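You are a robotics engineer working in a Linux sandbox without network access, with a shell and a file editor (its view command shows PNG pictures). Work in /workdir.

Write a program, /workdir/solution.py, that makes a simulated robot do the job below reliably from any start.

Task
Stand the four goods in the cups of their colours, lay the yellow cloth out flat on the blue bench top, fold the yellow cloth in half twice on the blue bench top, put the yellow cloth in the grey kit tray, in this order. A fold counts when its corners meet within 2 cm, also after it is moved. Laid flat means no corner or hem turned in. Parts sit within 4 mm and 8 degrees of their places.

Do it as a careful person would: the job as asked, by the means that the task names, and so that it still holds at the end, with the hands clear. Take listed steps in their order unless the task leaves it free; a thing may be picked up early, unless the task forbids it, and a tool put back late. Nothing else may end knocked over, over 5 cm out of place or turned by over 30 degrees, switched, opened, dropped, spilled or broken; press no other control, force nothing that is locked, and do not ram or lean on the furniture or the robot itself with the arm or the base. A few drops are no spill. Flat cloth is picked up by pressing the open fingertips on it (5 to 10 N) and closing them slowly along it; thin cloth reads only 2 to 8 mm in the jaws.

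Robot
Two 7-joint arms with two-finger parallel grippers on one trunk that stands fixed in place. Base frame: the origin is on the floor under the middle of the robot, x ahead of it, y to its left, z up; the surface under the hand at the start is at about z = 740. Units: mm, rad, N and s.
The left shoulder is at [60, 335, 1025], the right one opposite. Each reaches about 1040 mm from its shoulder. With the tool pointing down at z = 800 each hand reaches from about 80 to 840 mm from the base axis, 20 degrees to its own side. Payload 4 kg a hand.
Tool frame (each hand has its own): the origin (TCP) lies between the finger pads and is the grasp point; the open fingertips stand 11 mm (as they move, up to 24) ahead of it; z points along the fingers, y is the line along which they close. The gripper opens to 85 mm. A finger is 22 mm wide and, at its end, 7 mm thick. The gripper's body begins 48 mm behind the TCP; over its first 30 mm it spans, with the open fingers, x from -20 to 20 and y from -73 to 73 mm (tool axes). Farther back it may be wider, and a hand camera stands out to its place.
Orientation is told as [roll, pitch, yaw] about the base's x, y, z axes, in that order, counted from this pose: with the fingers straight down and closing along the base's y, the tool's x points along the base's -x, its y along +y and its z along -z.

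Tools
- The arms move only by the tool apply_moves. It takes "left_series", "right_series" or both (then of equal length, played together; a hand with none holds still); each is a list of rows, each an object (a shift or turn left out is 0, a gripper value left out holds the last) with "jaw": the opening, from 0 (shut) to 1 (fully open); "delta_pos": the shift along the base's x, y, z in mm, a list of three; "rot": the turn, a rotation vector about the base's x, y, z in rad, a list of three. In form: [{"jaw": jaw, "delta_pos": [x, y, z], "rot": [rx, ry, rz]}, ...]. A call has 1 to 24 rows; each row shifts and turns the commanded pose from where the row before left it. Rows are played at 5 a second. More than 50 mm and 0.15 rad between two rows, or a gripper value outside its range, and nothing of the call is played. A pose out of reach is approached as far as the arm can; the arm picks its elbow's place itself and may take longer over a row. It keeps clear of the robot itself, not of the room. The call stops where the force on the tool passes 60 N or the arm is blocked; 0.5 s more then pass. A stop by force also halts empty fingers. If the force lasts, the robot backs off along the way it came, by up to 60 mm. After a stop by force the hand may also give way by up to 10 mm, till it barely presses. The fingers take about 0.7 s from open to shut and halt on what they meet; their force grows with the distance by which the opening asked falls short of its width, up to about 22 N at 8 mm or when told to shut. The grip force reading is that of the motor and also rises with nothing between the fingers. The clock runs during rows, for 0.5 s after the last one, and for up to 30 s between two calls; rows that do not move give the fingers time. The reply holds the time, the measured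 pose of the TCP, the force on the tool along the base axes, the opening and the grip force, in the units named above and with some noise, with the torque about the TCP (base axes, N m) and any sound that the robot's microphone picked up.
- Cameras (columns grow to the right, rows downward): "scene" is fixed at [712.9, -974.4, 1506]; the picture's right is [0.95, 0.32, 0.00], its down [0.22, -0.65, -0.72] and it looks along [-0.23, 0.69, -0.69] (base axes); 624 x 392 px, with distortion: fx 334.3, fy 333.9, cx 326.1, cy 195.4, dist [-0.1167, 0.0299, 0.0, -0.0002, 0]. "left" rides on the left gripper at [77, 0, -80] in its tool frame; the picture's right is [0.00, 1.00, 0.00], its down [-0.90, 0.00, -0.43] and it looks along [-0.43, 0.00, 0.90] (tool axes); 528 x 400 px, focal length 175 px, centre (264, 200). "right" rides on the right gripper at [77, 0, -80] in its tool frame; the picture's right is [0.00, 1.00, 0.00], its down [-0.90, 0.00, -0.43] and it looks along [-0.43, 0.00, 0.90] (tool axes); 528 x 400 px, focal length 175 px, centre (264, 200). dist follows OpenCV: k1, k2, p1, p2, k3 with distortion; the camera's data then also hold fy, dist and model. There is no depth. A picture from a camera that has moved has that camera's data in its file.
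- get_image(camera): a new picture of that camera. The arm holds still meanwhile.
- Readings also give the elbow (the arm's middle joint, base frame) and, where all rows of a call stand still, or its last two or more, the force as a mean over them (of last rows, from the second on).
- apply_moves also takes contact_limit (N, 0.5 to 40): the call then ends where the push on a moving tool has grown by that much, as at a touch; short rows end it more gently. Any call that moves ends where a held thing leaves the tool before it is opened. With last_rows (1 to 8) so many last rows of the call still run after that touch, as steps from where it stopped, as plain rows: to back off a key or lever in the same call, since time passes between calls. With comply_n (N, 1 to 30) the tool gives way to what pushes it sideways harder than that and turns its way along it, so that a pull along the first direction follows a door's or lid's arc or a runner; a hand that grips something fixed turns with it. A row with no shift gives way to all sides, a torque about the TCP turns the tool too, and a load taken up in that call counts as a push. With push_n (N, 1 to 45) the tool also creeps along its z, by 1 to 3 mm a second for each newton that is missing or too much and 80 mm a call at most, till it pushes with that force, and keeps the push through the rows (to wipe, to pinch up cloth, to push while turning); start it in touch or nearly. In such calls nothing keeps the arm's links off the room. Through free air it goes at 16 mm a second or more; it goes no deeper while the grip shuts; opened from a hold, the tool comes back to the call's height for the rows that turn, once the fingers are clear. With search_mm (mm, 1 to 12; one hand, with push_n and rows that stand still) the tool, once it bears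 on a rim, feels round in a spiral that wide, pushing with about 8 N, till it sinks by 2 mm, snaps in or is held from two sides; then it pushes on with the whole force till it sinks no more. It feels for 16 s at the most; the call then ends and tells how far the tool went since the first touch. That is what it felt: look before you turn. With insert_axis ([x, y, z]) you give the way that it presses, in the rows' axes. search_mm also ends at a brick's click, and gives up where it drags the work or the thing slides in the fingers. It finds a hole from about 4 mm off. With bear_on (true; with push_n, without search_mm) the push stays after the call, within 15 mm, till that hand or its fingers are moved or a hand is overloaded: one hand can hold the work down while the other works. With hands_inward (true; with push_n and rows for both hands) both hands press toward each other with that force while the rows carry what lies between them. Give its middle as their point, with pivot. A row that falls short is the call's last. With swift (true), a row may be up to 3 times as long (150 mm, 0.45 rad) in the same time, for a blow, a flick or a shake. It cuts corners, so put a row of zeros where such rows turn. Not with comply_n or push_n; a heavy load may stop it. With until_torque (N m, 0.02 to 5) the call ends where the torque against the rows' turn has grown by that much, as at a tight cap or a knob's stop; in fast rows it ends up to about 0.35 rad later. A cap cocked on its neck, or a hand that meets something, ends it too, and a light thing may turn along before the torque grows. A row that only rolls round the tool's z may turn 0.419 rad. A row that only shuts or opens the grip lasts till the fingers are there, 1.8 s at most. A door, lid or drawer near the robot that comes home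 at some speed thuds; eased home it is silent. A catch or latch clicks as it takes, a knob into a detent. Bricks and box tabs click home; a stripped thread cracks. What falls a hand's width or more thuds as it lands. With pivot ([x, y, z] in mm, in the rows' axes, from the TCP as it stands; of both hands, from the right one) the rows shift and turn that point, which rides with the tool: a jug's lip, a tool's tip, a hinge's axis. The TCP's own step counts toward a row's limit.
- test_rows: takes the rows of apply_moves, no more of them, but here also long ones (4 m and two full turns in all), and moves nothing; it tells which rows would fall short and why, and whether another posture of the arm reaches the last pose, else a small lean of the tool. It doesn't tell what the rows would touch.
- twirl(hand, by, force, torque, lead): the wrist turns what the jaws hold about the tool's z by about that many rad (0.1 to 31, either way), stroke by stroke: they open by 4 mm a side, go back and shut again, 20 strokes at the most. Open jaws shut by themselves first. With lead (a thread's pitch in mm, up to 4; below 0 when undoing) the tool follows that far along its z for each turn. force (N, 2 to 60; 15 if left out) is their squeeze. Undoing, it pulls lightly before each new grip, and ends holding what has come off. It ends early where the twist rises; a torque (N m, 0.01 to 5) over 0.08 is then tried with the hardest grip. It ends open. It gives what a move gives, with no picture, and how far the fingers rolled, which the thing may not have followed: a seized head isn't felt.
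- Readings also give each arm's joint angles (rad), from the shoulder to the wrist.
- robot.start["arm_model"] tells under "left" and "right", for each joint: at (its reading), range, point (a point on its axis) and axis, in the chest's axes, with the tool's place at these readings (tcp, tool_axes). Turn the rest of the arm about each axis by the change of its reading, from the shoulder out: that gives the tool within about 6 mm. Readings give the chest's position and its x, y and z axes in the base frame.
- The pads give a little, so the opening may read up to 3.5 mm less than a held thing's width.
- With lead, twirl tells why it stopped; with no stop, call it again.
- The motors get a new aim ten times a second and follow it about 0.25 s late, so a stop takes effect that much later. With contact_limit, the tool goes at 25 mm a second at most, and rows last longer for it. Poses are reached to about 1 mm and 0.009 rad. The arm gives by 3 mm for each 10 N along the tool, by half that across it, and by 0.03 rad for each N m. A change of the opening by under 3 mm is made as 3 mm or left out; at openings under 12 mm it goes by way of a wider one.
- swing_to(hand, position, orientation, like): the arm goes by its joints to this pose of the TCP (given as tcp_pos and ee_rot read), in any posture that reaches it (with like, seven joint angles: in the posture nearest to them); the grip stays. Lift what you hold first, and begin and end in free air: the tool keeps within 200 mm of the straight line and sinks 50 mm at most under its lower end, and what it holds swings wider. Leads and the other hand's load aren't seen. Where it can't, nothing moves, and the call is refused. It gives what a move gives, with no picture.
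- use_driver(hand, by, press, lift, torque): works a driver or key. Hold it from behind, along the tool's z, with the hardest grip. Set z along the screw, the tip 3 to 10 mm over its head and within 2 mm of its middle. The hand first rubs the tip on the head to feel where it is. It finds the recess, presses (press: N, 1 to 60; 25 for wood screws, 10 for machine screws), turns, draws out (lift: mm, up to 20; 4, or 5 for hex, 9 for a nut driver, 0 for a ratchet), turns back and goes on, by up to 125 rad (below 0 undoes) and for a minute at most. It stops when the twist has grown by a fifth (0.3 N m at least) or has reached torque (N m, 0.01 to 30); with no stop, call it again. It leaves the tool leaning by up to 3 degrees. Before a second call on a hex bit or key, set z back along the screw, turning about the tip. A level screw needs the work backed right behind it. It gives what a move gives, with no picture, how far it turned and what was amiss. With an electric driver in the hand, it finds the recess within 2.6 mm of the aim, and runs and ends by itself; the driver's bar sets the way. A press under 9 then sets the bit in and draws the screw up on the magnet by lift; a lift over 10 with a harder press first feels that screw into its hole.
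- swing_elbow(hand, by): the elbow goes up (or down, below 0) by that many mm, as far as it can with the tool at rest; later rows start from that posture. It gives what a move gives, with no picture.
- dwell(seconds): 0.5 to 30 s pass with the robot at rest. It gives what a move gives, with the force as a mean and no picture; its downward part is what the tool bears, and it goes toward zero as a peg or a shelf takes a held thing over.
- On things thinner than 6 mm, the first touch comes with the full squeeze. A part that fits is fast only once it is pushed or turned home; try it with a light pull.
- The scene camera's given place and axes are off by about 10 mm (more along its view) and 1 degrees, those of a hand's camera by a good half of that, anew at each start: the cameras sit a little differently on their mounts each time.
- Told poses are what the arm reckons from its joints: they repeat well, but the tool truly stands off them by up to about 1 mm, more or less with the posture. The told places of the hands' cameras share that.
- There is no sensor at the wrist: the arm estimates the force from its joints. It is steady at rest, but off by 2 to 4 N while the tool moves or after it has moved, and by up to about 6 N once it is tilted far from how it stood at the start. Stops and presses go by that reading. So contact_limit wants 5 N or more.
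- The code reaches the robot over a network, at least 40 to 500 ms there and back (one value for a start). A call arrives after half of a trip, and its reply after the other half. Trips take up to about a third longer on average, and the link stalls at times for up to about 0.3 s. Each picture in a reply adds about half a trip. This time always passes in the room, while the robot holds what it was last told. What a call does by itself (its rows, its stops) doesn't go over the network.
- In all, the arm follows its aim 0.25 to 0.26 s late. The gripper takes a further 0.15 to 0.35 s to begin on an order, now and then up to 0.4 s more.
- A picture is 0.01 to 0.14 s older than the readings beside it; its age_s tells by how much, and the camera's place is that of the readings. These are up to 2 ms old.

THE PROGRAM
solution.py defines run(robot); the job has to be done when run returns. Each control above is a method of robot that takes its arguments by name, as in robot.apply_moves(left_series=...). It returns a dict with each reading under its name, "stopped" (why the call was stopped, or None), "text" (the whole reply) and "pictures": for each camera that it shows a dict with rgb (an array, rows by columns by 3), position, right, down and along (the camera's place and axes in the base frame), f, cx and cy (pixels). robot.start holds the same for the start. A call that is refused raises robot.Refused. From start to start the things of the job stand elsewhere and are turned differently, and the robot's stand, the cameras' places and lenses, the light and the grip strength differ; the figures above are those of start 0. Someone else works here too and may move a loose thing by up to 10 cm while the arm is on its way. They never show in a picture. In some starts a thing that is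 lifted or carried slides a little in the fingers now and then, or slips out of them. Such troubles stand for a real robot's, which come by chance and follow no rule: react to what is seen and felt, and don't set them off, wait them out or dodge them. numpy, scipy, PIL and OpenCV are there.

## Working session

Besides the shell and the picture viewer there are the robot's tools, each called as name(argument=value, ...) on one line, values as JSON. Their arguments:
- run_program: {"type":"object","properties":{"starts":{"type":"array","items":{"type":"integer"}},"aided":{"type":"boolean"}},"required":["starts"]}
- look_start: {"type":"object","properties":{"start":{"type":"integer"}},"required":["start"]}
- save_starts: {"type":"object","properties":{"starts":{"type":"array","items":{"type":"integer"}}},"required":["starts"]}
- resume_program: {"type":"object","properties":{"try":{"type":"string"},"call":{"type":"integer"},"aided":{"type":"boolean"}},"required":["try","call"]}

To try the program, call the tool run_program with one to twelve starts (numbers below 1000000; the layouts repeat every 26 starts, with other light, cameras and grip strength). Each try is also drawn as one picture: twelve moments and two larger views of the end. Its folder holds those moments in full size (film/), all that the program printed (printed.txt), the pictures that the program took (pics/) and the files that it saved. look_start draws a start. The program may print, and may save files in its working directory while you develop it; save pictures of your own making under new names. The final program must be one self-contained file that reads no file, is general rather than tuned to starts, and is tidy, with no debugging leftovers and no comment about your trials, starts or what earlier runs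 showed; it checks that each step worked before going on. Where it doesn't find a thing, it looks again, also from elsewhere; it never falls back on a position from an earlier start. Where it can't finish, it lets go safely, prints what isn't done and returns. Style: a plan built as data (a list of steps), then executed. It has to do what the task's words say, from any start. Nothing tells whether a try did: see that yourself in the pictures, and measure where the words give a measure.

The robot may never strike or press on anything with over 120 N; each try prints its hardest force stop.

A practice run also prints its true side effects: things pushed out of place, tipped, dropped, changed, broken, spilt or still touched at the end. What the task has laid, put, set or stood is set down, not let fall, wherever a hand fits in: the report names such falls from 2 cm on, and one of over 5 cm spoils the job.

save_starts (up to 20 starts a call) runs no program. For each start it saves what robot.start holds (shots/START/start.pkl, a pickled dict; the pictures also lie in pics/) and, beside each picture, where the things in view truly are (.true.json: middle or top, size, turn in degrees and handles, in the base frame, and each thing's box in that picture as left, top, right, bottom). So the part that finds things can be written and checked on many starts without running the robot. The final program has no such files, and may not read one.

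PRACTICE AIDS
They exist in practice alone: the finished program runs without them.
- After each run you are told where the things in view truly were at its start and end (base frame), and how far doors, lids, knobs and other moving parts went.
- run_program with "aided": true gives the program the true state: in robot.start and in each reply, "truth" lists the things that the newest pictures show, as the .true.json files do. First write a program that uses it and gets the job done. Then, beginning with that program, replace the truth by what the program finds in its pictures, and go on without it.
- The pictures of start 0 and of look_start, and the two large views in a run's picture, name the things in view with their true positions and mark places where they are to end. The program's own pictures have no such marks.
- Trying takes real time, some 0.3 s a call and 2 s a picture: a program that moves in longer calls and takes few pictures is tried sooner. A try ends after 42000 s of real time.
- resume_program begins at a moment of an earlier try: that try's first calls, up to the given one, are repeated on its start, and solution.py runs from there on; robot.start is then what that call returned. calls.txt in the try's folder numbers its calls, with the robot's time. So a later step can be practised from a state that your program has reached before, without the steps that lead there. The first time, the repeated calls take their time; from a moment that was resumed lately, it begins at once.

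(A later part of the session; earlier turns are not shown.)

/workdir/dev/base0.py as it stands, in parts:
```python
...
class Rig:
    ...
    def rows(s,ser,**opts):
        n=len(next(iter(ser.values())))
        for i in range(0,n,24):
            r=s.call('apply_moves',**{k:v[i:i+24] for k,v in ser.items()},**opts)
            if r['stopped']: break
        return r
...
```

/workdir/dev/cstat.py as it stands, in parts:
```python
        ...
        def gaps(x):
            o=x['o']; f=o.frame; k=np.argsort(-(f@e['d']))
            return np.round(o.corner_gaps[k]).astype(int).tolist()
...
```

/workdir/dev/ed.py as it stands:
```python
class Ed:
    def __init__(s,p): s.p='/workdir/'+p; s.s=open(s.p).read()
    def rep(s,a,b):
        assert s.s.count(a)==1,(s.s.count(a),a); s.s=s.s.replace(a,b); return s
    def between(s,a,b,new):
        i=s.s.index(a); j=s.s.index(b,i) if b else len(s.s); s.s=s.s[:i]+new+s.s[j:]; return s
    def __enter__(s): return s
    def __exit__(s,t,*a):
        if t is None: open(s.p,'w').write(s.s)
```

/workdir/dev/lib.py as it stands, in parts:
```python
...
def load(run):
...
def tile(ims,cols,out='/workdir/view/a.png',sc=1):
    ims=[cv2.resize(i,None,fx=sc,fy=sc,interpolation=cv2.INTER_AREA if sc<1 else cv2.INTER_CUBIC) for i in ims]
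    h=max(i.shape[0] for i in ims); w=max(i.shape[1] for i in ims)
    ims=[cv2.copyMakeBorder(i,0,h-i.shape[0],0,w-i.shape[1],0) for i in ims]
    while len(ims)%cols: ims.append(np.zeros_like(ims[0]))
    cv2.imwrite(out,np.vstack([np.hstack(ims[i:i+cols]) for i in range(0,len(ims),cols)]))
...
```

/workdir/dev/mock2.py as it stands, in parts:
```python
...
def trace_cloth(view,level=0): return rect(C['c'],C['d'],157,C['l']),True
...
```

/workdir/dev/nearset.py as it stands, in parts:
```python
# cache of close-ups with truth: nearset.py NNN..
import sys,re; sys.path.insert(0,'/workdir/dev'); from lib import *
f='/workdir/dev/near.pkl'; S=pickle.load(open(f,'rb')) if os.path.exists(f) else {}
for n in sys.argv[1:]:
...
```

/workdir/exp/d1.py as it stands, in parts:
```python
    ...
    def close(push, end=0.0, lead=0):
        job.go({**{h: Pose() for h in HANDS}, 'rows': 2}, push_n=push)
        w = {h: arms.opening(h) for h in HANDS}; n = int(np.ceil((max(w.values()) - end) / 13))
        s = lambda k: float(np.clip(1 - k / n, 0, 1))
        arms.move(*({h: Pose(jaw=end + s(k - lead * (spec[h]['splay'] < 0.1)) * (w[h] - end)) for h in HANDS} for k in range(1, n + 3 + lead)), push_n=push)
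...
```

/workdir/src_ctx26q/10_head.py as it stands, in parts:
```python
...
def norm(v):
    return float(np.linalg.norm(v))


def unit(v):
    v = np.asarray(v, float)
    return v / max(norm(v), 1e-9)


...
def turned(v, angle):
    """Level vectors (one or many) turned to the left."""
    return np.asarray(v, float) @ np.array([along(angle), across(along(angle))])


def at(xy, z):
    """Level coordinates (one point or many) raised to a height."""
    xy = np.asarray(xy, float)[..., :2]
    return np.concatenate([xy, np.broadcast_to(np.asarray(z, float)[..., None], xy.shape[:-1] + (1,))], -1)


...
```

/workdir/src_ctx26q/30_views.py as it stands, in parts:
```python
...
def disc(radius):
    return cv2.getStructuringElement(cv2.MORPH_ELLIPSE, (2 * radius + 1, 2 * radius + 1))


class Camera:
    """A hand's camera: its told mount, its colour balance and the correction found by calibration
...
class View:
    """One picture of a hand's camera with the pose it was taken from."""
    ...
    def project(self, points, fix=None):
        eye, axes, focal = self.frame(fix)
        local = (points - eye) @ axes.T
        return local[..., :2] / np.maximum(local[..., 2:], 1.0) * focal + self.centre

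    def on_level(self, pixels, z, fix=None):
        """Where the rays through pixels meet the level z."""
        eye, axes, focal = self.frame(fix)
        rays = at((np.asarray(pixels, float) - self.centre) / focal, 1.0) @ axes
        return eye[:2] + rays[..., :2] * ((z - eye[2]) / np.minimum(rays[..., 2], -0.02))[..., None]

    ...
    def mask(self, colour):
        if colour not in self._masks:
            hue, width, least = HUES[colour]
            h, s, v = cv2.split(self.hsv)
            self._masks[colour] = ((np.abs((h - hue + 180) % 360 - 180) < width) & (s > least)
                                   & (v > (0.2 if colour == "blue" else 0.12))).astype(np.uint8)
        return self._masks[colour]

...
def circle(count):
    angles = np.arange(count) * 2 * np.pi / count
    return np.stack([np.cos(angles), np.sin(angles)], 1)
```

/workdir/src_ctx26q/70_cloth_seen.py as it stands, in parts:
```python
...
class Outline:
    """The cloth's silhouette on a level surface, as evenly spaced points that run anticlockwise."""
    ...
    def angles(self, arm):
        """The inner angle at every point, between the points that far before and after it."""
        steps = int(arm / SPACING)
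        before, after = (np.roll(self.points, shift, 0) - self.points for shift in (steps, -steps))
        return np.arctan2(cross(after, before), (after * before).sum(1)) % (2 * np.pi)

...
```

```bash
cd /workdir && cat > dev/t_g2.py <<'E'
import sys,re; sys.path.insert(0,'/workdir/dev'); from lib import *
LO,HI,SG=[float(os.environ.get(k,d)) for k,d in (('LO',.012),('HI',.03),('SG',1.0))]
def layer_tips(view, corner, outward, level):
    outline=trace_cloth(view,level)[0]; angles=outline.angles(6.0)
    tips=outline.points[(angles==minimum_filter1d(angles,5,mode='wrap'))&(angles<2.2)]
    shade=cv2.GaussianBlur(np.log(view.rgb[...,:2].sum(2)+0.02),(0,0),SG)
    slopes=[(1250*cv2.Sobel(shade,cv2.CV_32F,*k)).astype(np.int16) for k in ((1,0),(0,1))]
    edges=cv2.Canny(*slopes,LO*1e4,HI*1e4,L2gradient=True)
    smooth=cv2.erode(view.mask('yellow')&(edges==0),disc(6))
    spots=np.argwhere(smooth)[:,::-1]; places=view.on_level(spots,level); close=np.linalg.norm(places-corner,axis=1)<60
    smooth[tuple(spots[~close].T[::-1])]=0
    labels=cv2.connectedComponents(smooth)[1][tuple(spots.T[::-1])]
    if not close.any(): return np.array([corner,corner-60*outward]),edges,smooth
    top=places[labels==np.bincount(labels[close]).argmax()]
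    tip=top[np.argmax(top@outward)]+4*outward
    return np.r_[tips[np.linalg.norm(tips-corner,axis=1)<40],[tip]],edges,smooth
def mk(p):
    c=Camera.__new__(Camera); vars(c).update(p[1]); return View(p[0],c,p[2],p[3])
S=pickle.load(open('/workdir/dev/near.pkl','rb')); ims=[]; rows=[]
for key,s in S.items():
    if sys.argv[1:] and not re.search(sys.argv[1],'%s %s'%key[:2]): continue
    floor=740 if key[1]=='bench' else 744; o=trace_cloth(mk(s['top']),floor+5)[0]; C=s['truth']
    corner=o.tips[np.linalg.norm(o.tips-C.mean(0)[:2],axis=1).argmin()]; out=unit(corner-o.middle); gaps=[]
    for p in s['views']:
        v=mk(p); tips,edges,smooth=layer_tips(v,corner,out,floor+5)
        rays=at(tips,floor+5)-v.eye; rays*=norm(rays.mean(0))/np.linalg.norm(rays,axis=1,keepdims=True); gaps.append(np.linalg.norm(rays[:,None]-rays,axis=2).max())
        h=60; Z=260; P=v.project(C); m=np.clip(P.mean(0).astype(int),h,v.size-h); z=Z/2/h; im=bgr(v); im[edges>0]=(255,255,255)
        im=cv2.resize(im[m[1]-h:m[1]+h,m[0]-h:m[0]+h],(Z,Z),interpolation=cv2.INTER_NEAREST)
        for q in P: cv2.circle(im,tuple(int(x) for x in (q-m+h+0.5)*z),2,(255,0,0),-1)
        for j,q in enumerate(v.project(at(tips,floor+5))): cv2.circle(im,tuple(int(x) for x in (q-m+h+0.5)*z),5,(0,0,255) if j==len(tips)-1 else (0,255,0),1)
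        cv2.putText(im,'%s %s e%.0f g%.0f'%(key[0][-3:],key[1],np.linalg.norm(C[:,None]-C,axis=2).max(),gaps[-1]),(4,14),0,0.5,(255,255,255),1); ims.append(im)
    rows.append((np.linalg.norm(C[:,None]-C,axis=2).max(),np.linalg.norm((C[:,None]-C)[...,:2],axis=2).max(),key[0][-3:],key[1][0],gaps))
print('; '.join('%.0f/%.0f %s%s %s'%(*r[:4],','.join('%.0f'%g for g in r[4])) for r in sorted(rows)))
tile(ims[:36],6)
E
python3 dev/t_g2.py; python3 dev/t_g2.py "104.*tray" >/dev/null
```

```text
7/7 150b 8,6,6; 8/6 150t 9,7,5; 8/7 172b 37,10,0; 9/8 136b 10,8,8; 10/9 137b 8,8,8; 10/10 181b 0,0,1; 11/10 173b 7,9,9; 12/8 146b 7,4,2; 12/12 153b 12,13,13; 12/11 174t 9,11,8; 13/7 177t 8,11,12; 13/9 177b 4,4,0; 14/12 144b 10,10,9; 14/13 136t 15,19,15; 14/8 135b 20,13,14; 15/13 179b 19,17,15; 15/12 170b 10,15,16; 15/14 174b 6,30,12; 16/15 153t 14,16; 16/16 173t 9,11,18; 17/7 175b 11,11,9; 17/16 181t 9,11,11; 17/16 176b 29,28,11; 19/17 135t 19,19,20; 21/21 137t 21,23,23; 21/18 180b 10,7,2; 22/22 179t 23,19,17; 23/22 139b 18,18,17; 24/19 180t 1,14,14; 24/24 172t 22,25; 25/24 144t 0,19,25; 25/25 139t 0,22,3; 31/30 175t 27,21,1; 37/35 170t 39,41,41; 45/45 176t 28,11,13
```

View /workdir/view/a.png

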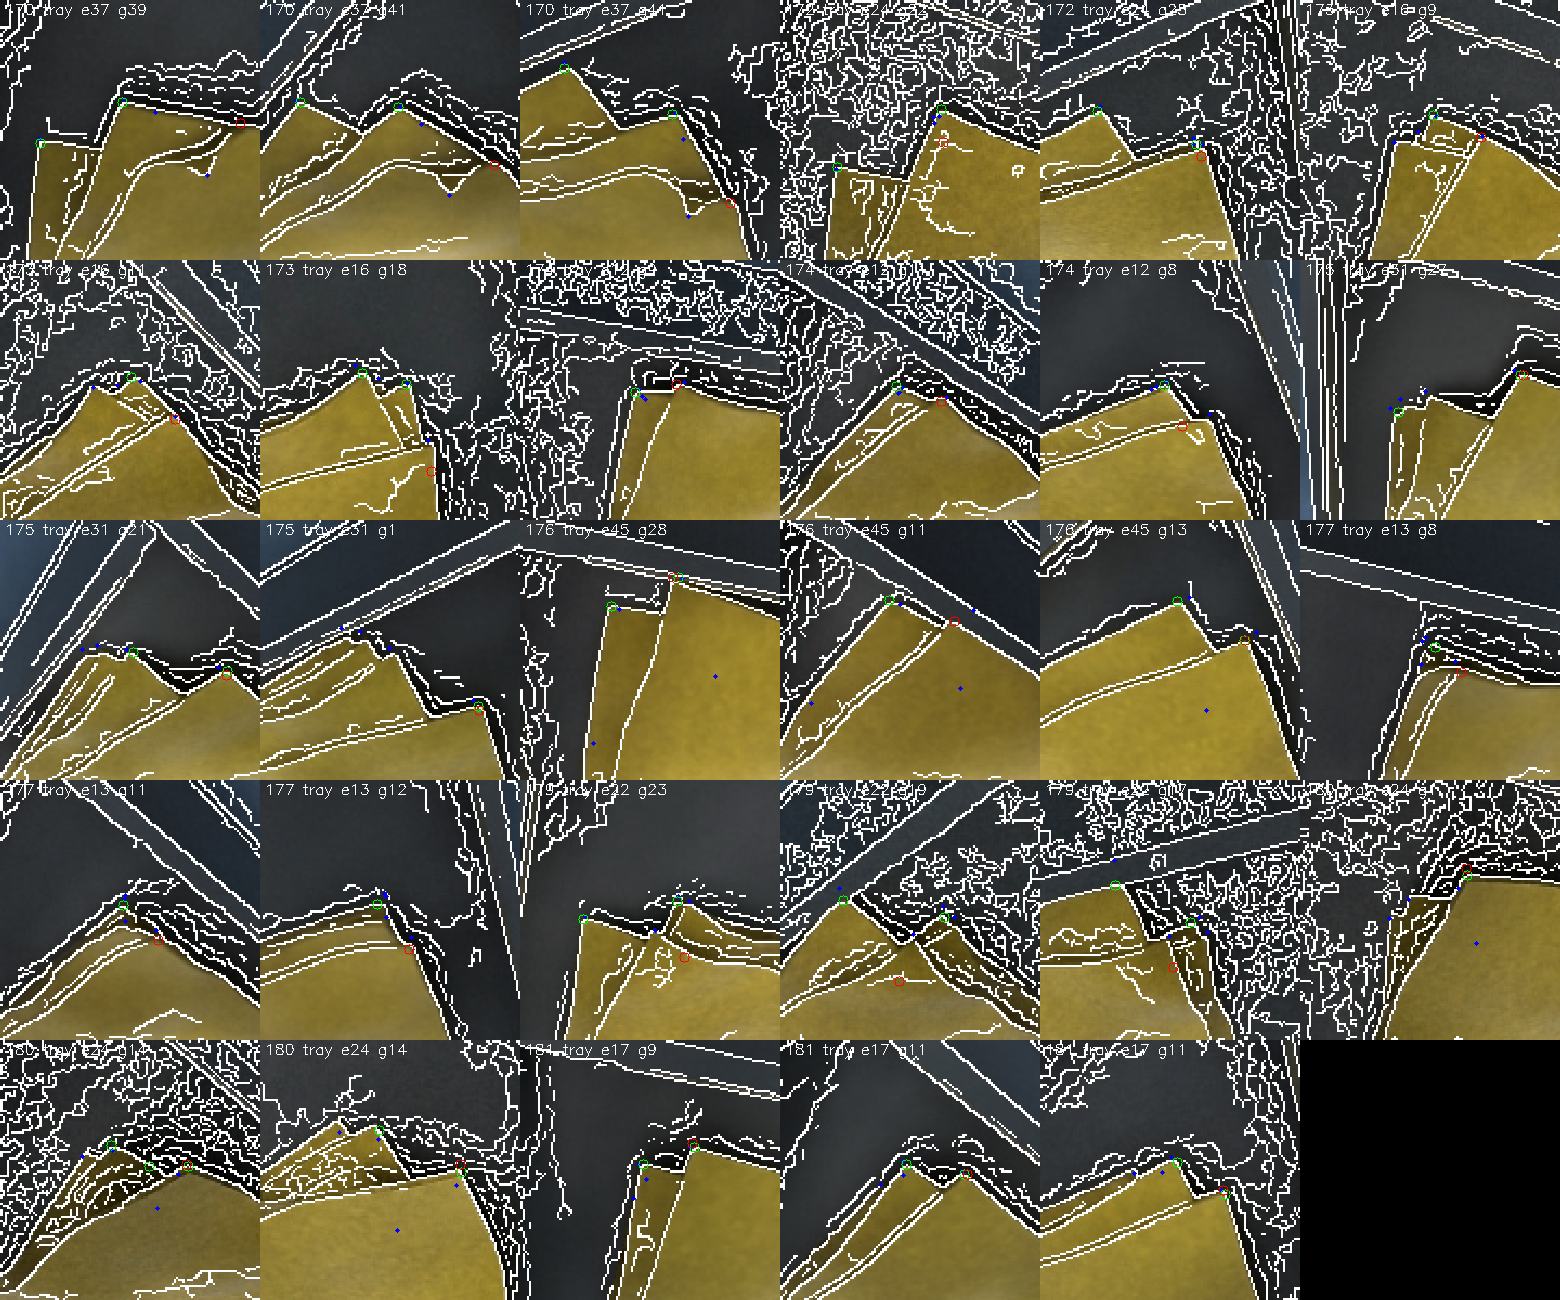

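```bash
cd /workdir && cat > dev/t_g3.py <<'E'
import sys,re; sys.path.insert(0,'/workdir/dev'); from lib import *
def mk(p):
    c=Camera.__new__(Camera); vars(c).update(p[1]); return View(p[0],c,p[2],p[3])
def canny(view,lo,hi,sg):
    shade=cv2.GaussianBlur(np.log(view.rgb[...,:2].sum(2)+0.02),(0,0),sg)
    return cv2.Canny(*[(1250*cv2.Sobel(shade,cv2.CV_32F,*k)).astype(np.int16) for k in ((1,0),(0,1))],lo*1e4,hi*1e4,L2gradient=True)>0
def hpc(view,lo,hi,sg):
    l=np.log(view.rgb[...,:2].sum(2)+0.02); m=cv2.erode(view.mask('yellow'),disc(2)).astype(np.float32); B=lambda x,s:cv2.GaussianBlur(x,(0,0),s)
    shade=B(l,1.0)-B(l*m,sg)/(B(m,sg)+1e-4)
    return cv2.Canny(*[(1250*cv2.Sobel(shade,cv2.CV_32F,*k)).astype(np.int16) for k in ((1,0),(0,1))],lo*1e4,hi*1e4,L2gradient=True)>0
def hat(view,lo,hi,r):
    shade=cv2.GaussianBlur(np.log(view.rgb[...,:2].sum(2)+0.02),(0,0),0.9); b=cv2.morphologyEx(shade,cv2.MORPH_BLACKHAT,disc(r))*view.mask('yellow')
    n,lab=cv2.connectedComponents((b>lo).astype(np.uint8)); return np.isin(lab,np.unique(lab[b>hi]))
def top_tip(view,edges,corner,outward,level,R):
    smooth=cv2.erode(view.mask('yellow')&~edges,disc(R))
    spots=np.argwhere(smooth)[:,::-1]; places=view.on_level(spots,level); close=np.linalg.norm(places-corner,axis=1)<60
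    smooth[tuple(spots[~close].T[::-1])]=0
    labels=cv2.connectedComponents(smooth)[1][tuple(spots.T[::-1])]
    if not close.any(): return corner-60*outward
    top=places[labels==np.bincount(labels[close]).argmax()]
    return top[np.argmax(top@outward)]+(R+1)*0.65*outward
S=pickle.load(open('/workdir/dev/near.pkl','rb')); D=[]
for key,s in S.items():
    floor=740 if key[1]=='bench' else 744; o=trace_cloth(mk(s['top']),floor+5)[0]; C=s['truth']
    corner=o.tips[np.linalg.norm(o.tips-C.mean(0)[:2],axis=1).argmin()]; out=unit(corner-o.middle)
    D+=[(mk(p),corner,out,floor+5,C[C[:,2].argmax()]) for p in s['views']]
if __name__=='__main__':
  for f,a in [(canny,(.012,.03,1)),(canny,(.018,.035,1)),(canny,(.024,.04,1)),(canny,(.03,.05,.7)),(hpc,(.012,.02,3)),(hpc,(.016,.025,3)),(hpc,(.01,.018,2)),(hat,(.03,.05,3)),(hat,(.04,.06,3)),(hat,(.04,.07,5)),(hat,(.05,.08,5)),(hat,(.06,.09,7))]:
    for R in (4,6,9):
        E=np.array([norm(v.project(at(top_tip(v,f(v,*a),c,o,z,R),z))-v.project(t))/2.3 for v,c,o,z,t in D])
        print(f.__name__,a,R,'med %.1f >5: %d >9: %d'%(np.median(E),(E>5).sum(),(E>9).sum()),end=' | ')
    print(len(E))
E
python3 dev/t_g3.py
```

```text
canny (0.012, 0.03, 1) 4 med 2.6 >5: 35 >9: 27 | canny (0.012, 0.03, 1) 6 med 3.3 >5: 42 >9: 28 | canny (0.012, 0.03, 1) 9 med 4.2 >5: 50 >9: 37 | 103
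canny (0.018, 0.035, 1) 4 med 2.2 >5: 33 >9: 25 | canny (0.018, 0.035, 1) 6 med 2.4 >5: 36 >9: 26 | canny (0.018, 0.035, 1) 9 med 3.2 >5: 39 >9: 28 | 103
canny (0.024, 0.04, 1) 4 med 2.1 >5: 32 >9: 24 | canny (0.024, 0.04, 1) 6 med 2.3 >5: 34 >9: 25 | canny (0.024, 0.04, 1) 9 med 3.0 >5: 37 >9: 26 | 103
canny (0.03, 0.05, 0.7) 4 med 2.0 >5: 32 >9: 23 | canny (0.03, 0.05, 0.7) 6 med 2.3 >5: 34 >9: 24 | canny (0.03, 0.05, 0.7) 9 med 2.9 >5: 35 >9: 25 | 103
hpc (0.012, 0.02, 3) 4 med 4.8 >5: 48 >9: 30 | hpc (0.012, 0.02, 3) 6 med 5.8 >5: 57 >9: 33 | hpc (0.012, 0.02, 3) 9 med 7.2 >5: 69 >9: 40 | 103
hpc (0.016, 0.025, 3) 4 med 3.7 >5: 40 >9: 27 | hpc (0.016, 0.025, 3) 6 med 4.5 >5: 41 >9: 28 | hpc (0.016, 0.025, 3) 9 med 4.6 >5: 49 >9: 28 | 103
hpc (0.01, 0.018, 2) 4 med 3.8 >5: 36 >9: 28 | hpc (0.01, 0.018, 2) 6 med 4.1 >5: 39 >9: 29 | hpc (0.01, 0.018, 2) 9 med 4.6 >5: 48 >9: 27 | 103
hat (0.03, 0.05, 3) 4 med 3.1 >5: 36 >9: 27 | hat (0.03, 0.05, 3) 6 med 3.4 >5: 36 >9: 25 | hat (0.03, 0.05, 3) 9 med 3.6 >5: 44 >9: 30 | 103
hat (0.04, 0.06, 3) 4 med 3.6 >5: 40 >9: 28 | hat (0.04, 0.06, 3) 6 med 3.4 >5: 39 >9: 26 | hat (0.04, 0.06, 3) 9 med 3.3 >5: 40 >9: 30 | 103
hat (0.04, 0.07, 5) 4 med 2.7 >5: 35 >9: 26 | hat (0.04, 0.07, 5) 6 med 2.9 >5: 38 >9: 26 | hat (0.04, 0.07, 5) 9 med 3.2 >5: 38 >9: 28 | 103
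hat (0.05, 0.08, 5) 4 med 2.7 >5: 35 >9: 26 | hat (0.05, 0.08, 5) 6 med 2.9 >5: 37 >9: 25 | hat (0.05, 0.08, 5) 9 med 3.1 >5: 40 >9: 30 | 103
hat (0.06, 0.09, 7) 4 med 2.9 >5: 36 >9: 26 | hat (0.06, 0.09, 7) 6 med 2.9 >5: 37 >9: 26 | hat (0.06, 0.09, 7) 9 med 3.3 >5: 39 >9: 29 | 103
```

```bash
cd /workdir && python3 - <<'E'
import sys; sys.path.insert(0,'dev')
from ed import Ed
with Ed('dev/t_g2.py') as e:
    e.rep("(('LO',.012),('HI',.03),('SG',1.0))","(('LO',.024),('HI',.04),('SG',0.9))")
    e.between("    outline=trace_cloth(view,level)[0]; angles","    shade=",'''    border=max(cv2.findContours(cv2.morphologyEx(view.mask('yellow'),cv2.MORPH_CLOSE,disc(1)),cv2.RETR_EXTERNAL,cv2.CHAIN_APPROX_NONE)[0],key=cv2.contourArea)
    outline=Outline(border[:,0].astype(float)); angles=outline.angles(6.0)
    tips=view.on_level(outline.points[(angles==minimum_filter1d(angles,5,mode='wrap'))&(angles<2.35)],level)
''')
    e.rep("disc(6))","disc(4))"); e.rep("+4*outward","+3*outward")
E
grep -n "shade=" dev/t_g2.py; python3 dev/t_g2.py; python3 dev/t_g2.py "(135|139|17[02-9]|18.) bench" >/dev/null
```

```text
7:    shade=cv2.GaussianBlur(np.log(view.rgb[...,:2].sum(2)+0.02),(0,0),SG)
7/7 150b 6,5,0; 8/6 150t 8,8,5; 8/7 172b 30,6,1; 9/8 136b 9,6,7; 10/9 137b 7,8,7; 10/10 181b 1,0,0; 11/10 173b 6,9,8; 12/8 146b 5,4,1; 12/12 153b 13,0,11; 12/11 174t 10,11,9; 13/7 177t 7,10,11; 13/9 177b 4,0,0; 14/12 144b 10,10,9; 14/13 136t 15,16,15; 14/8 135b 12,13,13; 15/13 179b 16,16,14; 15/12 170b 14,14,15; 15/14 174b 12,29,15; 16/15 153t 16,14; 16/16 173t 15,16,15; 17/7 175b 11,11,8; 17/16 181t 9,11,10; 17/16 176b 28,27,10; 19/17 135t 18,19,19; 21/21 137t 20,23,22; 21/18 180b 9,6,2; 22/22 179t 19,16,17; 23/22 139b 18,20,22; 24/19 180t 15,19,20; 24/24 172t 21,24; 25/24 144t 23,26,23; 25/25 139t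 24,21,6; 31/30 175t 19,21,31; 37/35 170t 39,41,39; 45/45 176t 28,11,13
```

View /workdir/view/a.png

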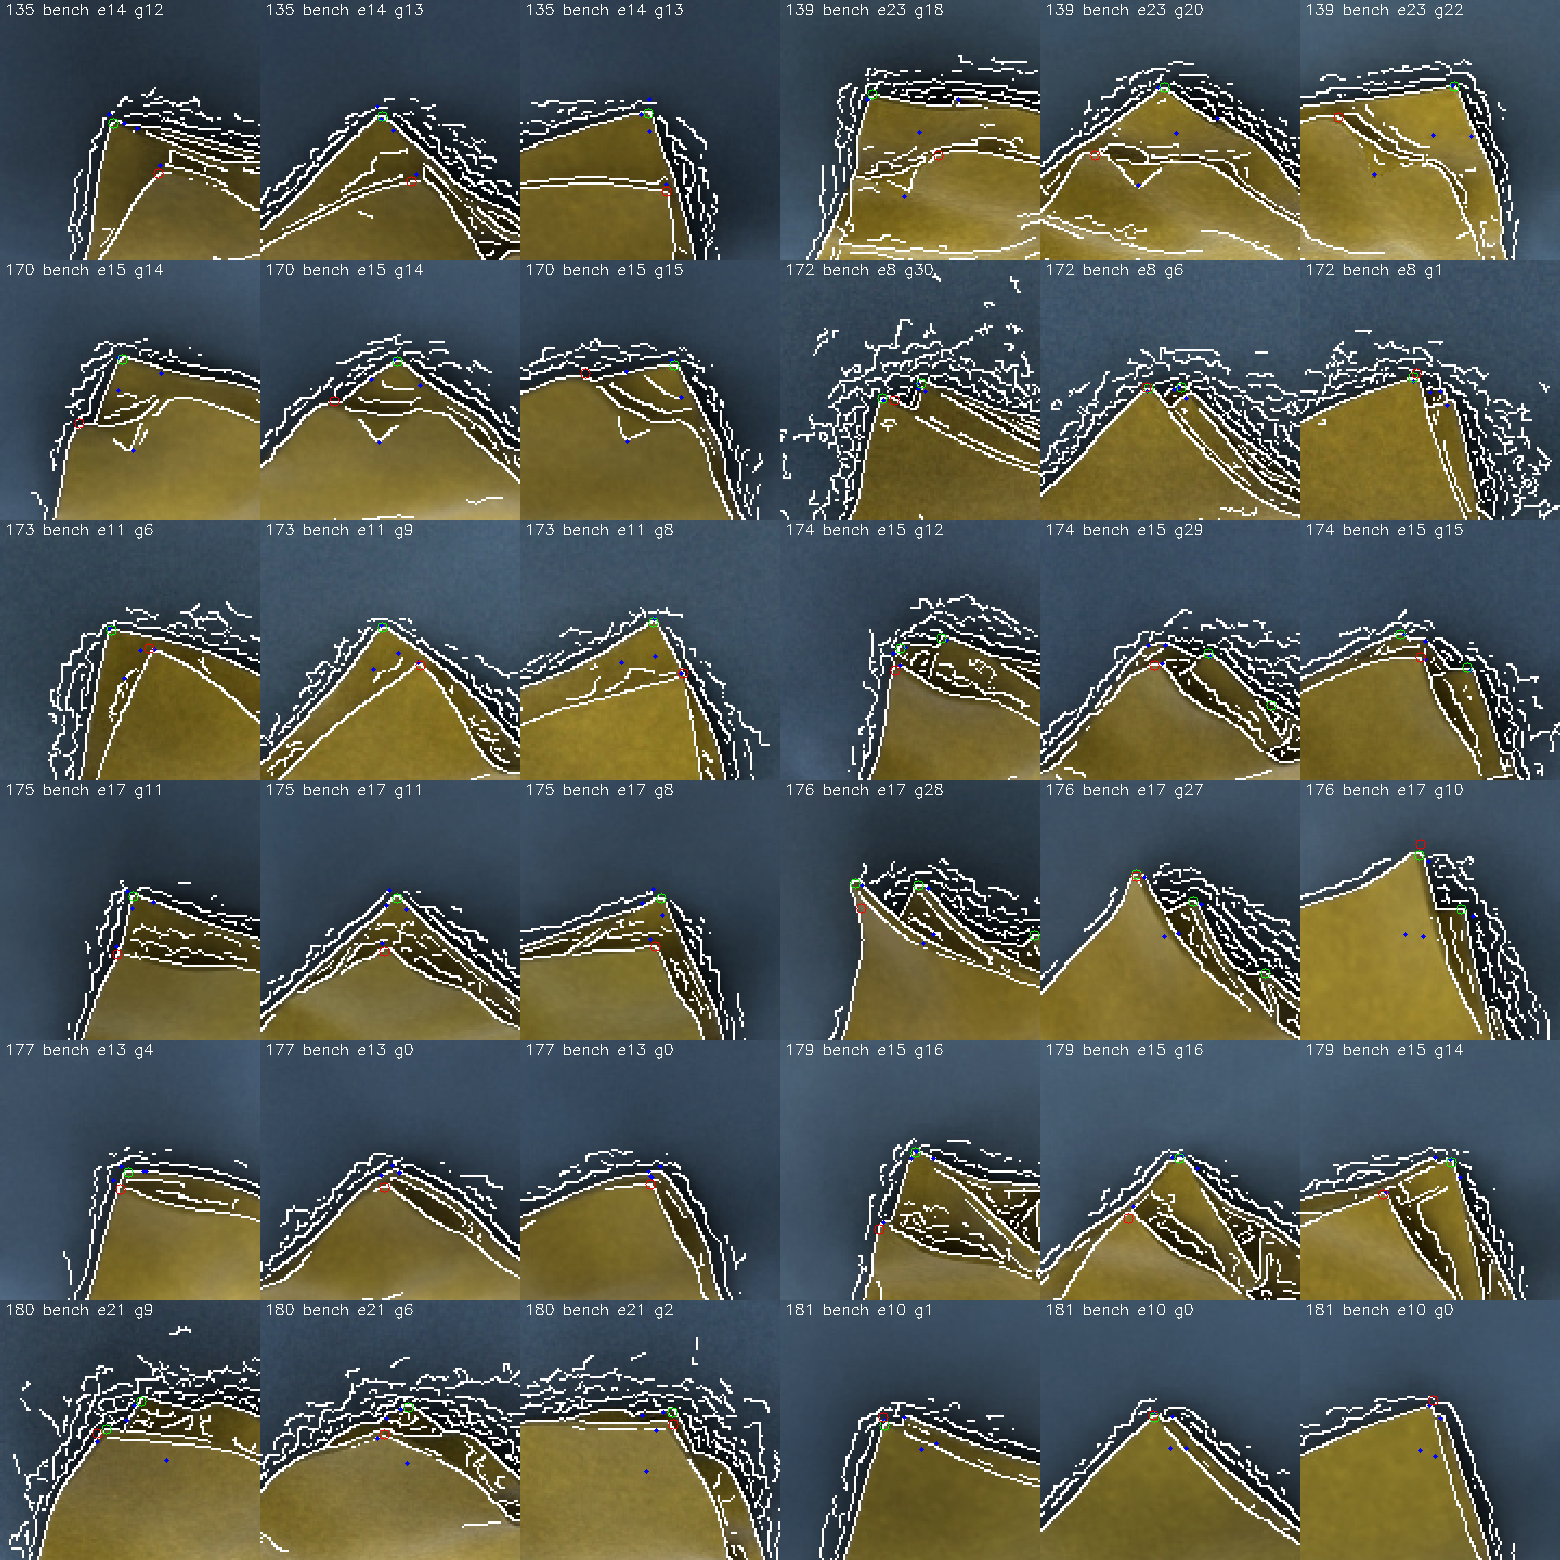

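```bash
cd /workdir && cat >> src/70_cloth_seen.py <<'E'


def outer_tips(view, corner, outward, level):
    """The tips of folded cloth's layers that stick out farthest at a corner, in a close picture."""
    borders = cv2.findContours(cv2.morphologyEx(view.mask("yellow"), cv2.MORPH_CLOSE, disc(1)),
                               cv2.RETR_EXTERNAL, cv2.CHAIN_APPROX_NONE)[0]
    border = Outline(max(borders, key=cv2.contourArea)[:, 0].astype(float))
    angles = border.angles(6.0)
    tips = view.on_level(border.points[(angles == minimum_filter1d(angles, 5, mode="wrap")) & (angles < 2.35)], level)
    tips = tips[np.linalg.norm(tips - corner, axis=1) < 45]
    return [tips[np.argmax(tips @ turned(outward, angle))] for angle in (-0.6, 0.0, 0.6) if len(tips)]


def upper_tip(view, corner, outward, level):
    """The tip of the top layer, which is the largest patch near the corner that no edge crosses; or None."""
    shade = cv2.GaussianBlur(np.log(view.rgb[..., :2].sum(2) + 0.02), (0, 0), 0.9)
    slopes = [(1250 * cv2.Sobel(shade, cv2.CV_32F, *order)).astype(np.int16) for order in ((1, 0), (0, 1))]
    smooth = cv2.erode(view.mask("yellow") & (cv2.Canny(*slopes, 240, 400, L2gradient=True) == 0), disc(4))
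    places = view.on_level(np.indices(view.size).T, level)
    smooth[np.linalg.norm(places - corner, axis=2) > 60] = 0
    if not smooth.any():
        return None
    labels = cv2.connectedComponents(smooth)[1]
    patch = places[labels == np.bincount(labels[smooth > 0]).argmax()]
    return patch[np.argmax(patch @ outward)] + 3 * outward


def tips_apart(view, corner, outward, level):
    """How far apart the layers' tips at a corner appear, across the line of sight."""
    upper = upper_tip(view, corner, outward, level)
    if upper is None:
        return np.inf
    rays = at([upper] + outer_tips(view, corner, outward, level), level) - view.eye
    rays *= norm(rays.mean(0)) / np.linalg.norm(rays, axis=1, keepdims=True)
    return float(np.linalg.norm(rays[:, None] - rays, axis=2).max())
E
cat > dev/t_g4.py <<'E'
# the program's corner measure on the cached close-ups: t_g4.py [regex]
import sys,re; sys.path.insert(0,'/workdir/dev'); from lib import *
def mk(p):
    c=Camera.__new__(Camera); vars(c).update(p[1]); return View(p[0],c,p[2],p[3])
S=pickle.load(open('/workdir/dev/near.pkl','rb')); ims=[]; rows=[]
for key,s in S.items():
    if sys.argv[1:] and not re.search(sys.argv[1],'%s %s'%key[:2]): continue
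    floor=740 if key[1]=='bench' else 744; o=trace_cloth(mk(s['top']),floor+5)[0]; C=s['truth']
    corner=o.tips[np.linalg.norm(o.tips-C.mean(0)[:2],axis=1).argmin()]; out=unit(corner-o.middle); gaps=[]; z0=floor+5
    for p in s['views']:
        v=mk(p); gaps.append(tips_apart(v,corner,out,z0)); u=upper_tip(v,corner,out,z0); tips=outer_tips(v,corner,out,z0)+[corner if u is None else u]
        h=60; Z=200; P=v.project(C); m=np.clip(P.mean(0).astype(int),h,v.size-h); z=Z/2/h; im=np.clip(bgr(v)*1.3,0,255).astype(np.uint8)
        im=cv2.resize(im[m[1]-h:m[1]+h,m[0]-h:m[0]+h],(Z,Z),interpolation=cv2.INTER_CUBIC)
        for q in P: cv2.circle(im,tuple(int(x) for x in (q-m+h+0.5)*z),2,(255,0,0),-1)
        for j,q in enumerate(v.project(at(tips,z0))): cv2.circle(im,tuple(int(x) for x in (q-m+h+0.5)*z),5,(0,0,255) if j==len(tips)-1 else (0,255,0),1)
        cv2.putText(im,'%s %s e%.0f g%.0f'%(key[0][-3:],key[1],np.linalg.norm(C[:,None]-C,axis=2).max(),gaps[-1]),(4,14),0,0.5,(255,255,255),1); ims.append(im)
    rows.append((np.linalg.norm(C[:,None]-C,axis=2).max(),np.linalg.norm((C[:,None]-C)[...,:2],axis=2).max(),key[0][-3:],key[1][0],gaps))
print('; '.join('%.0f/%.0f %s%s %s'%(*r[:4],','.join('%.0f'%g for g in r[4])) for r in sorted(rows)))
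tile(ims[:54],9 if len(ims)>24 else 6)
E
python3 dev/t_g4.py; cat src/60_goods.py | sed -n 1,107p
```

```text
7/7 150b 6,5,0; 8/6 150t 8,8,5; 8/7 172b 7,6,1; 9/8 136b 9,6,7; 10/9 137b 7,7,7; 10/10 181b 1,0,0; 11/10 173b 6,9,8; 12/8 146b 5,4,1; 12/12 153b 13,0,11; 12/11 174t 10,11,9; 13/7 177t 7,10,10; 13/9 177b 4,0,0; 14/12 144b 9,10,9; 14/13 136t 15,15,15; 14/8 135b 11,12,13; 15/13 179b 15,16,14; 15/12 170b 13,14,15; 15/14 174b 12,12,15; 16/15 153t 16,14; 16/16 173t 15,16,15; 17/7 175b 10,10,8; 17/16 181t 9,11,10; 17/16 176b 9,10,10; 19/17 135t 18,19,19; 21/21 137t 20,23,22; 21/18 180b 9,6,2; 22/22 179t 19,16,17; 23/22 139b 17,19,21; 24/19 180t 15,19,20; 24/24 172t 21,24; 25/24 144t 23,25,23; 25/25 139t 24,21,6; 31/30 175t 20,21,31; 37/35 170t 38,40,39; 45/45 176t 11,11,13
# ---------------------------------------------------------------- keeping track of the tray and the goods

CARRIER = "right"


def in_cup(job, colour):
    return standing(GOODS[colour], job.tray.cup(colour), TRAY_FLOOR_Z)


def set_tray(job, tray):
    """Note where the tray is, along with the goods that stand in it."""
    job.tray = tray
    job.goods.update({colour: in_cup(job, colour) for colour in job.seated})


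def see_tray(job, view, held=None):
    """Update the tray's place from a picture. Returns whether the cups were where they were expected."""
    placings = [in_cup(job, colour) for colour in job.seated] + ([held] if held else [])
    hidden = sum(silhouette(view, p._replace(foot=p.foot + UP * max(CUP_RIM_Z - p.foot[2], 0))) for p in placings)
    tray = refit_tray(view, job.tray, hidden)
    debug("tray", tray, job.tray)
    if tray:
        set_tray(job, tray)
    return bool(tray)


def find_tray(job):
    """Look at the tray from above and follow it if it has been shifted."""
    for z, twist in ((1000.0, 0.3), (930.0, 1.5), (1060.0, 0.9), (950.0, 2.8), (900.0, 0.3)):
        middle = job.tray.point(CUP_ROW / 2, 0)
        view = job.look_from(CARRIER, viewpoint(CARRIER, middle, z, facing(CARRIER, middle, twist), 0.1))
        if see_tray(job, view):
            return
        set_tray(job, match_tray(view, job.tray) or job.tray)
        if see_tray(job, view):
            return
    raise Trouble("the tray was not found again")


def sight_of(job, view, colour):
    return Sight(view, GOODS[colour], job.bench, job.tray)


def shows_seated(job, view, colour):
    """Whether a picture from the side shows the good upright in its cup: by its body above the rim or,
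    where little of that shows, by its colour filling the cup's mouth."""
    sight, cup = sight_of(job, view, colour), job.tray.cup(colour)
    if len(sight.pixels) >= 40:
        return sight.left_out(in_cup(job, colour), 2) < 0.1
    mouth = cup + CUPS[colour][1] * (0.25 * unit(view.eye[:2] - cup) + np.r_[0.15 * circle(6), 0.35 * circle(12)])
    return sample(view.mask(colour), view.project(at(mouth, CUP_RIM_Z))).mean() > 0.8


def examine(job, colour, place):
    """Look at a good from several sides to tell how it stands or lies."""
    sights = []
    for twist in (0.2, 1.4, 2.6, 3.8, 4.9):
        pose = viewpoint(CARRIER, place, TRAVEL_Z + 15, facing(CARRIER, place, twist))
        pose = pose._replace(pos=np.minimum(pose.pos, [job.bench.far - 135, job.bench.left - 135, np.inf]))
        sights += filter(None, [sight_of(job, job.look_from(CARRIER, pose), colour)])
        placing = locate_good(sights) if len(sights) >= 3 else None
        if placing:
            debug("examined", placing.foot, placing.axis)
            floor = TRAY_FLOOR_Z if job.tray.distance(placing.foot) < 0 else BENCH_Z
            return standing(placing.good, placing.middle, floor) if placing.upright and placing.foot[2] < floor + 8 else placing
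    return None


def find_goods(job, colours, views):
    """Note where these goods are: from the given pictures if they show them standing, else by searching
    the bench and examining what shows their colour. A good that may have fallen is always examined, since
    it can look upright from its foot's side."""
    job.lost |= set(colours)
    tours = itertools.chain(bench_tour(job), bench_tour(job, 900.0))
    patience = {colour: 2 for colour in colours}
    while views:
        for colour in job.lost & set(colours):
            sights = sorted(filter(None, (sight_of(job, view, colour) for view in views)), key=lambda s: -s.sure.sum())
            placing = next(filter(None, (spot_standing(sight, job.tray) for sight in sights[:2] if colour not in job.upset)), None)
            if sights and patience[colour] and not placing:
                patience[colour] -= 1
                placing = examine(job, colour, sights[0].place())
            if placing:
                job.goods[colour] = placing
                job.lost.remove(colour)
                job.upset.discard(colour)
        views = list(itertools.islice(tours, 1)) if job.lost & set(colours) else []


def check_cups(job):
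    """Look at the row of cups from the side, note which goods stand in them, and find the others."""
    yaws = job.tray.yaw + np.array([-0.5, -0.15, 0.3, np.pi - 0.5, np.pi, np.pi + 0.5])
    poses = [Pose(at(job.tray.point(CUP_ROW, 0) - 70 * along(yaw), TRAVEL_Z + 20), tool(yaw), JAW_MAX) for yaw in yaws]
    seated = set()
    for pose in [pose for pose in poses if ease(CARRIER, pose.pos, pose.rot) > 0 and job.wall_gap(pose) > 15][:3]:
        view = job.look_from(CARRIER, pose)
        if not see_tray(job, view):
            find_tray(job)
        seated |= {colour for colour in GOODS if shows_seated(job, view, colour)}
        debug("check", seated)
        if job.seated <= seated:
            break
    job.seated = seated
    job.lost -= seated
    job.upset -= seated
    set_tray(job, job.tray)
    find_goods(job, set(GOODS) - seated, job.views[-3:])
```

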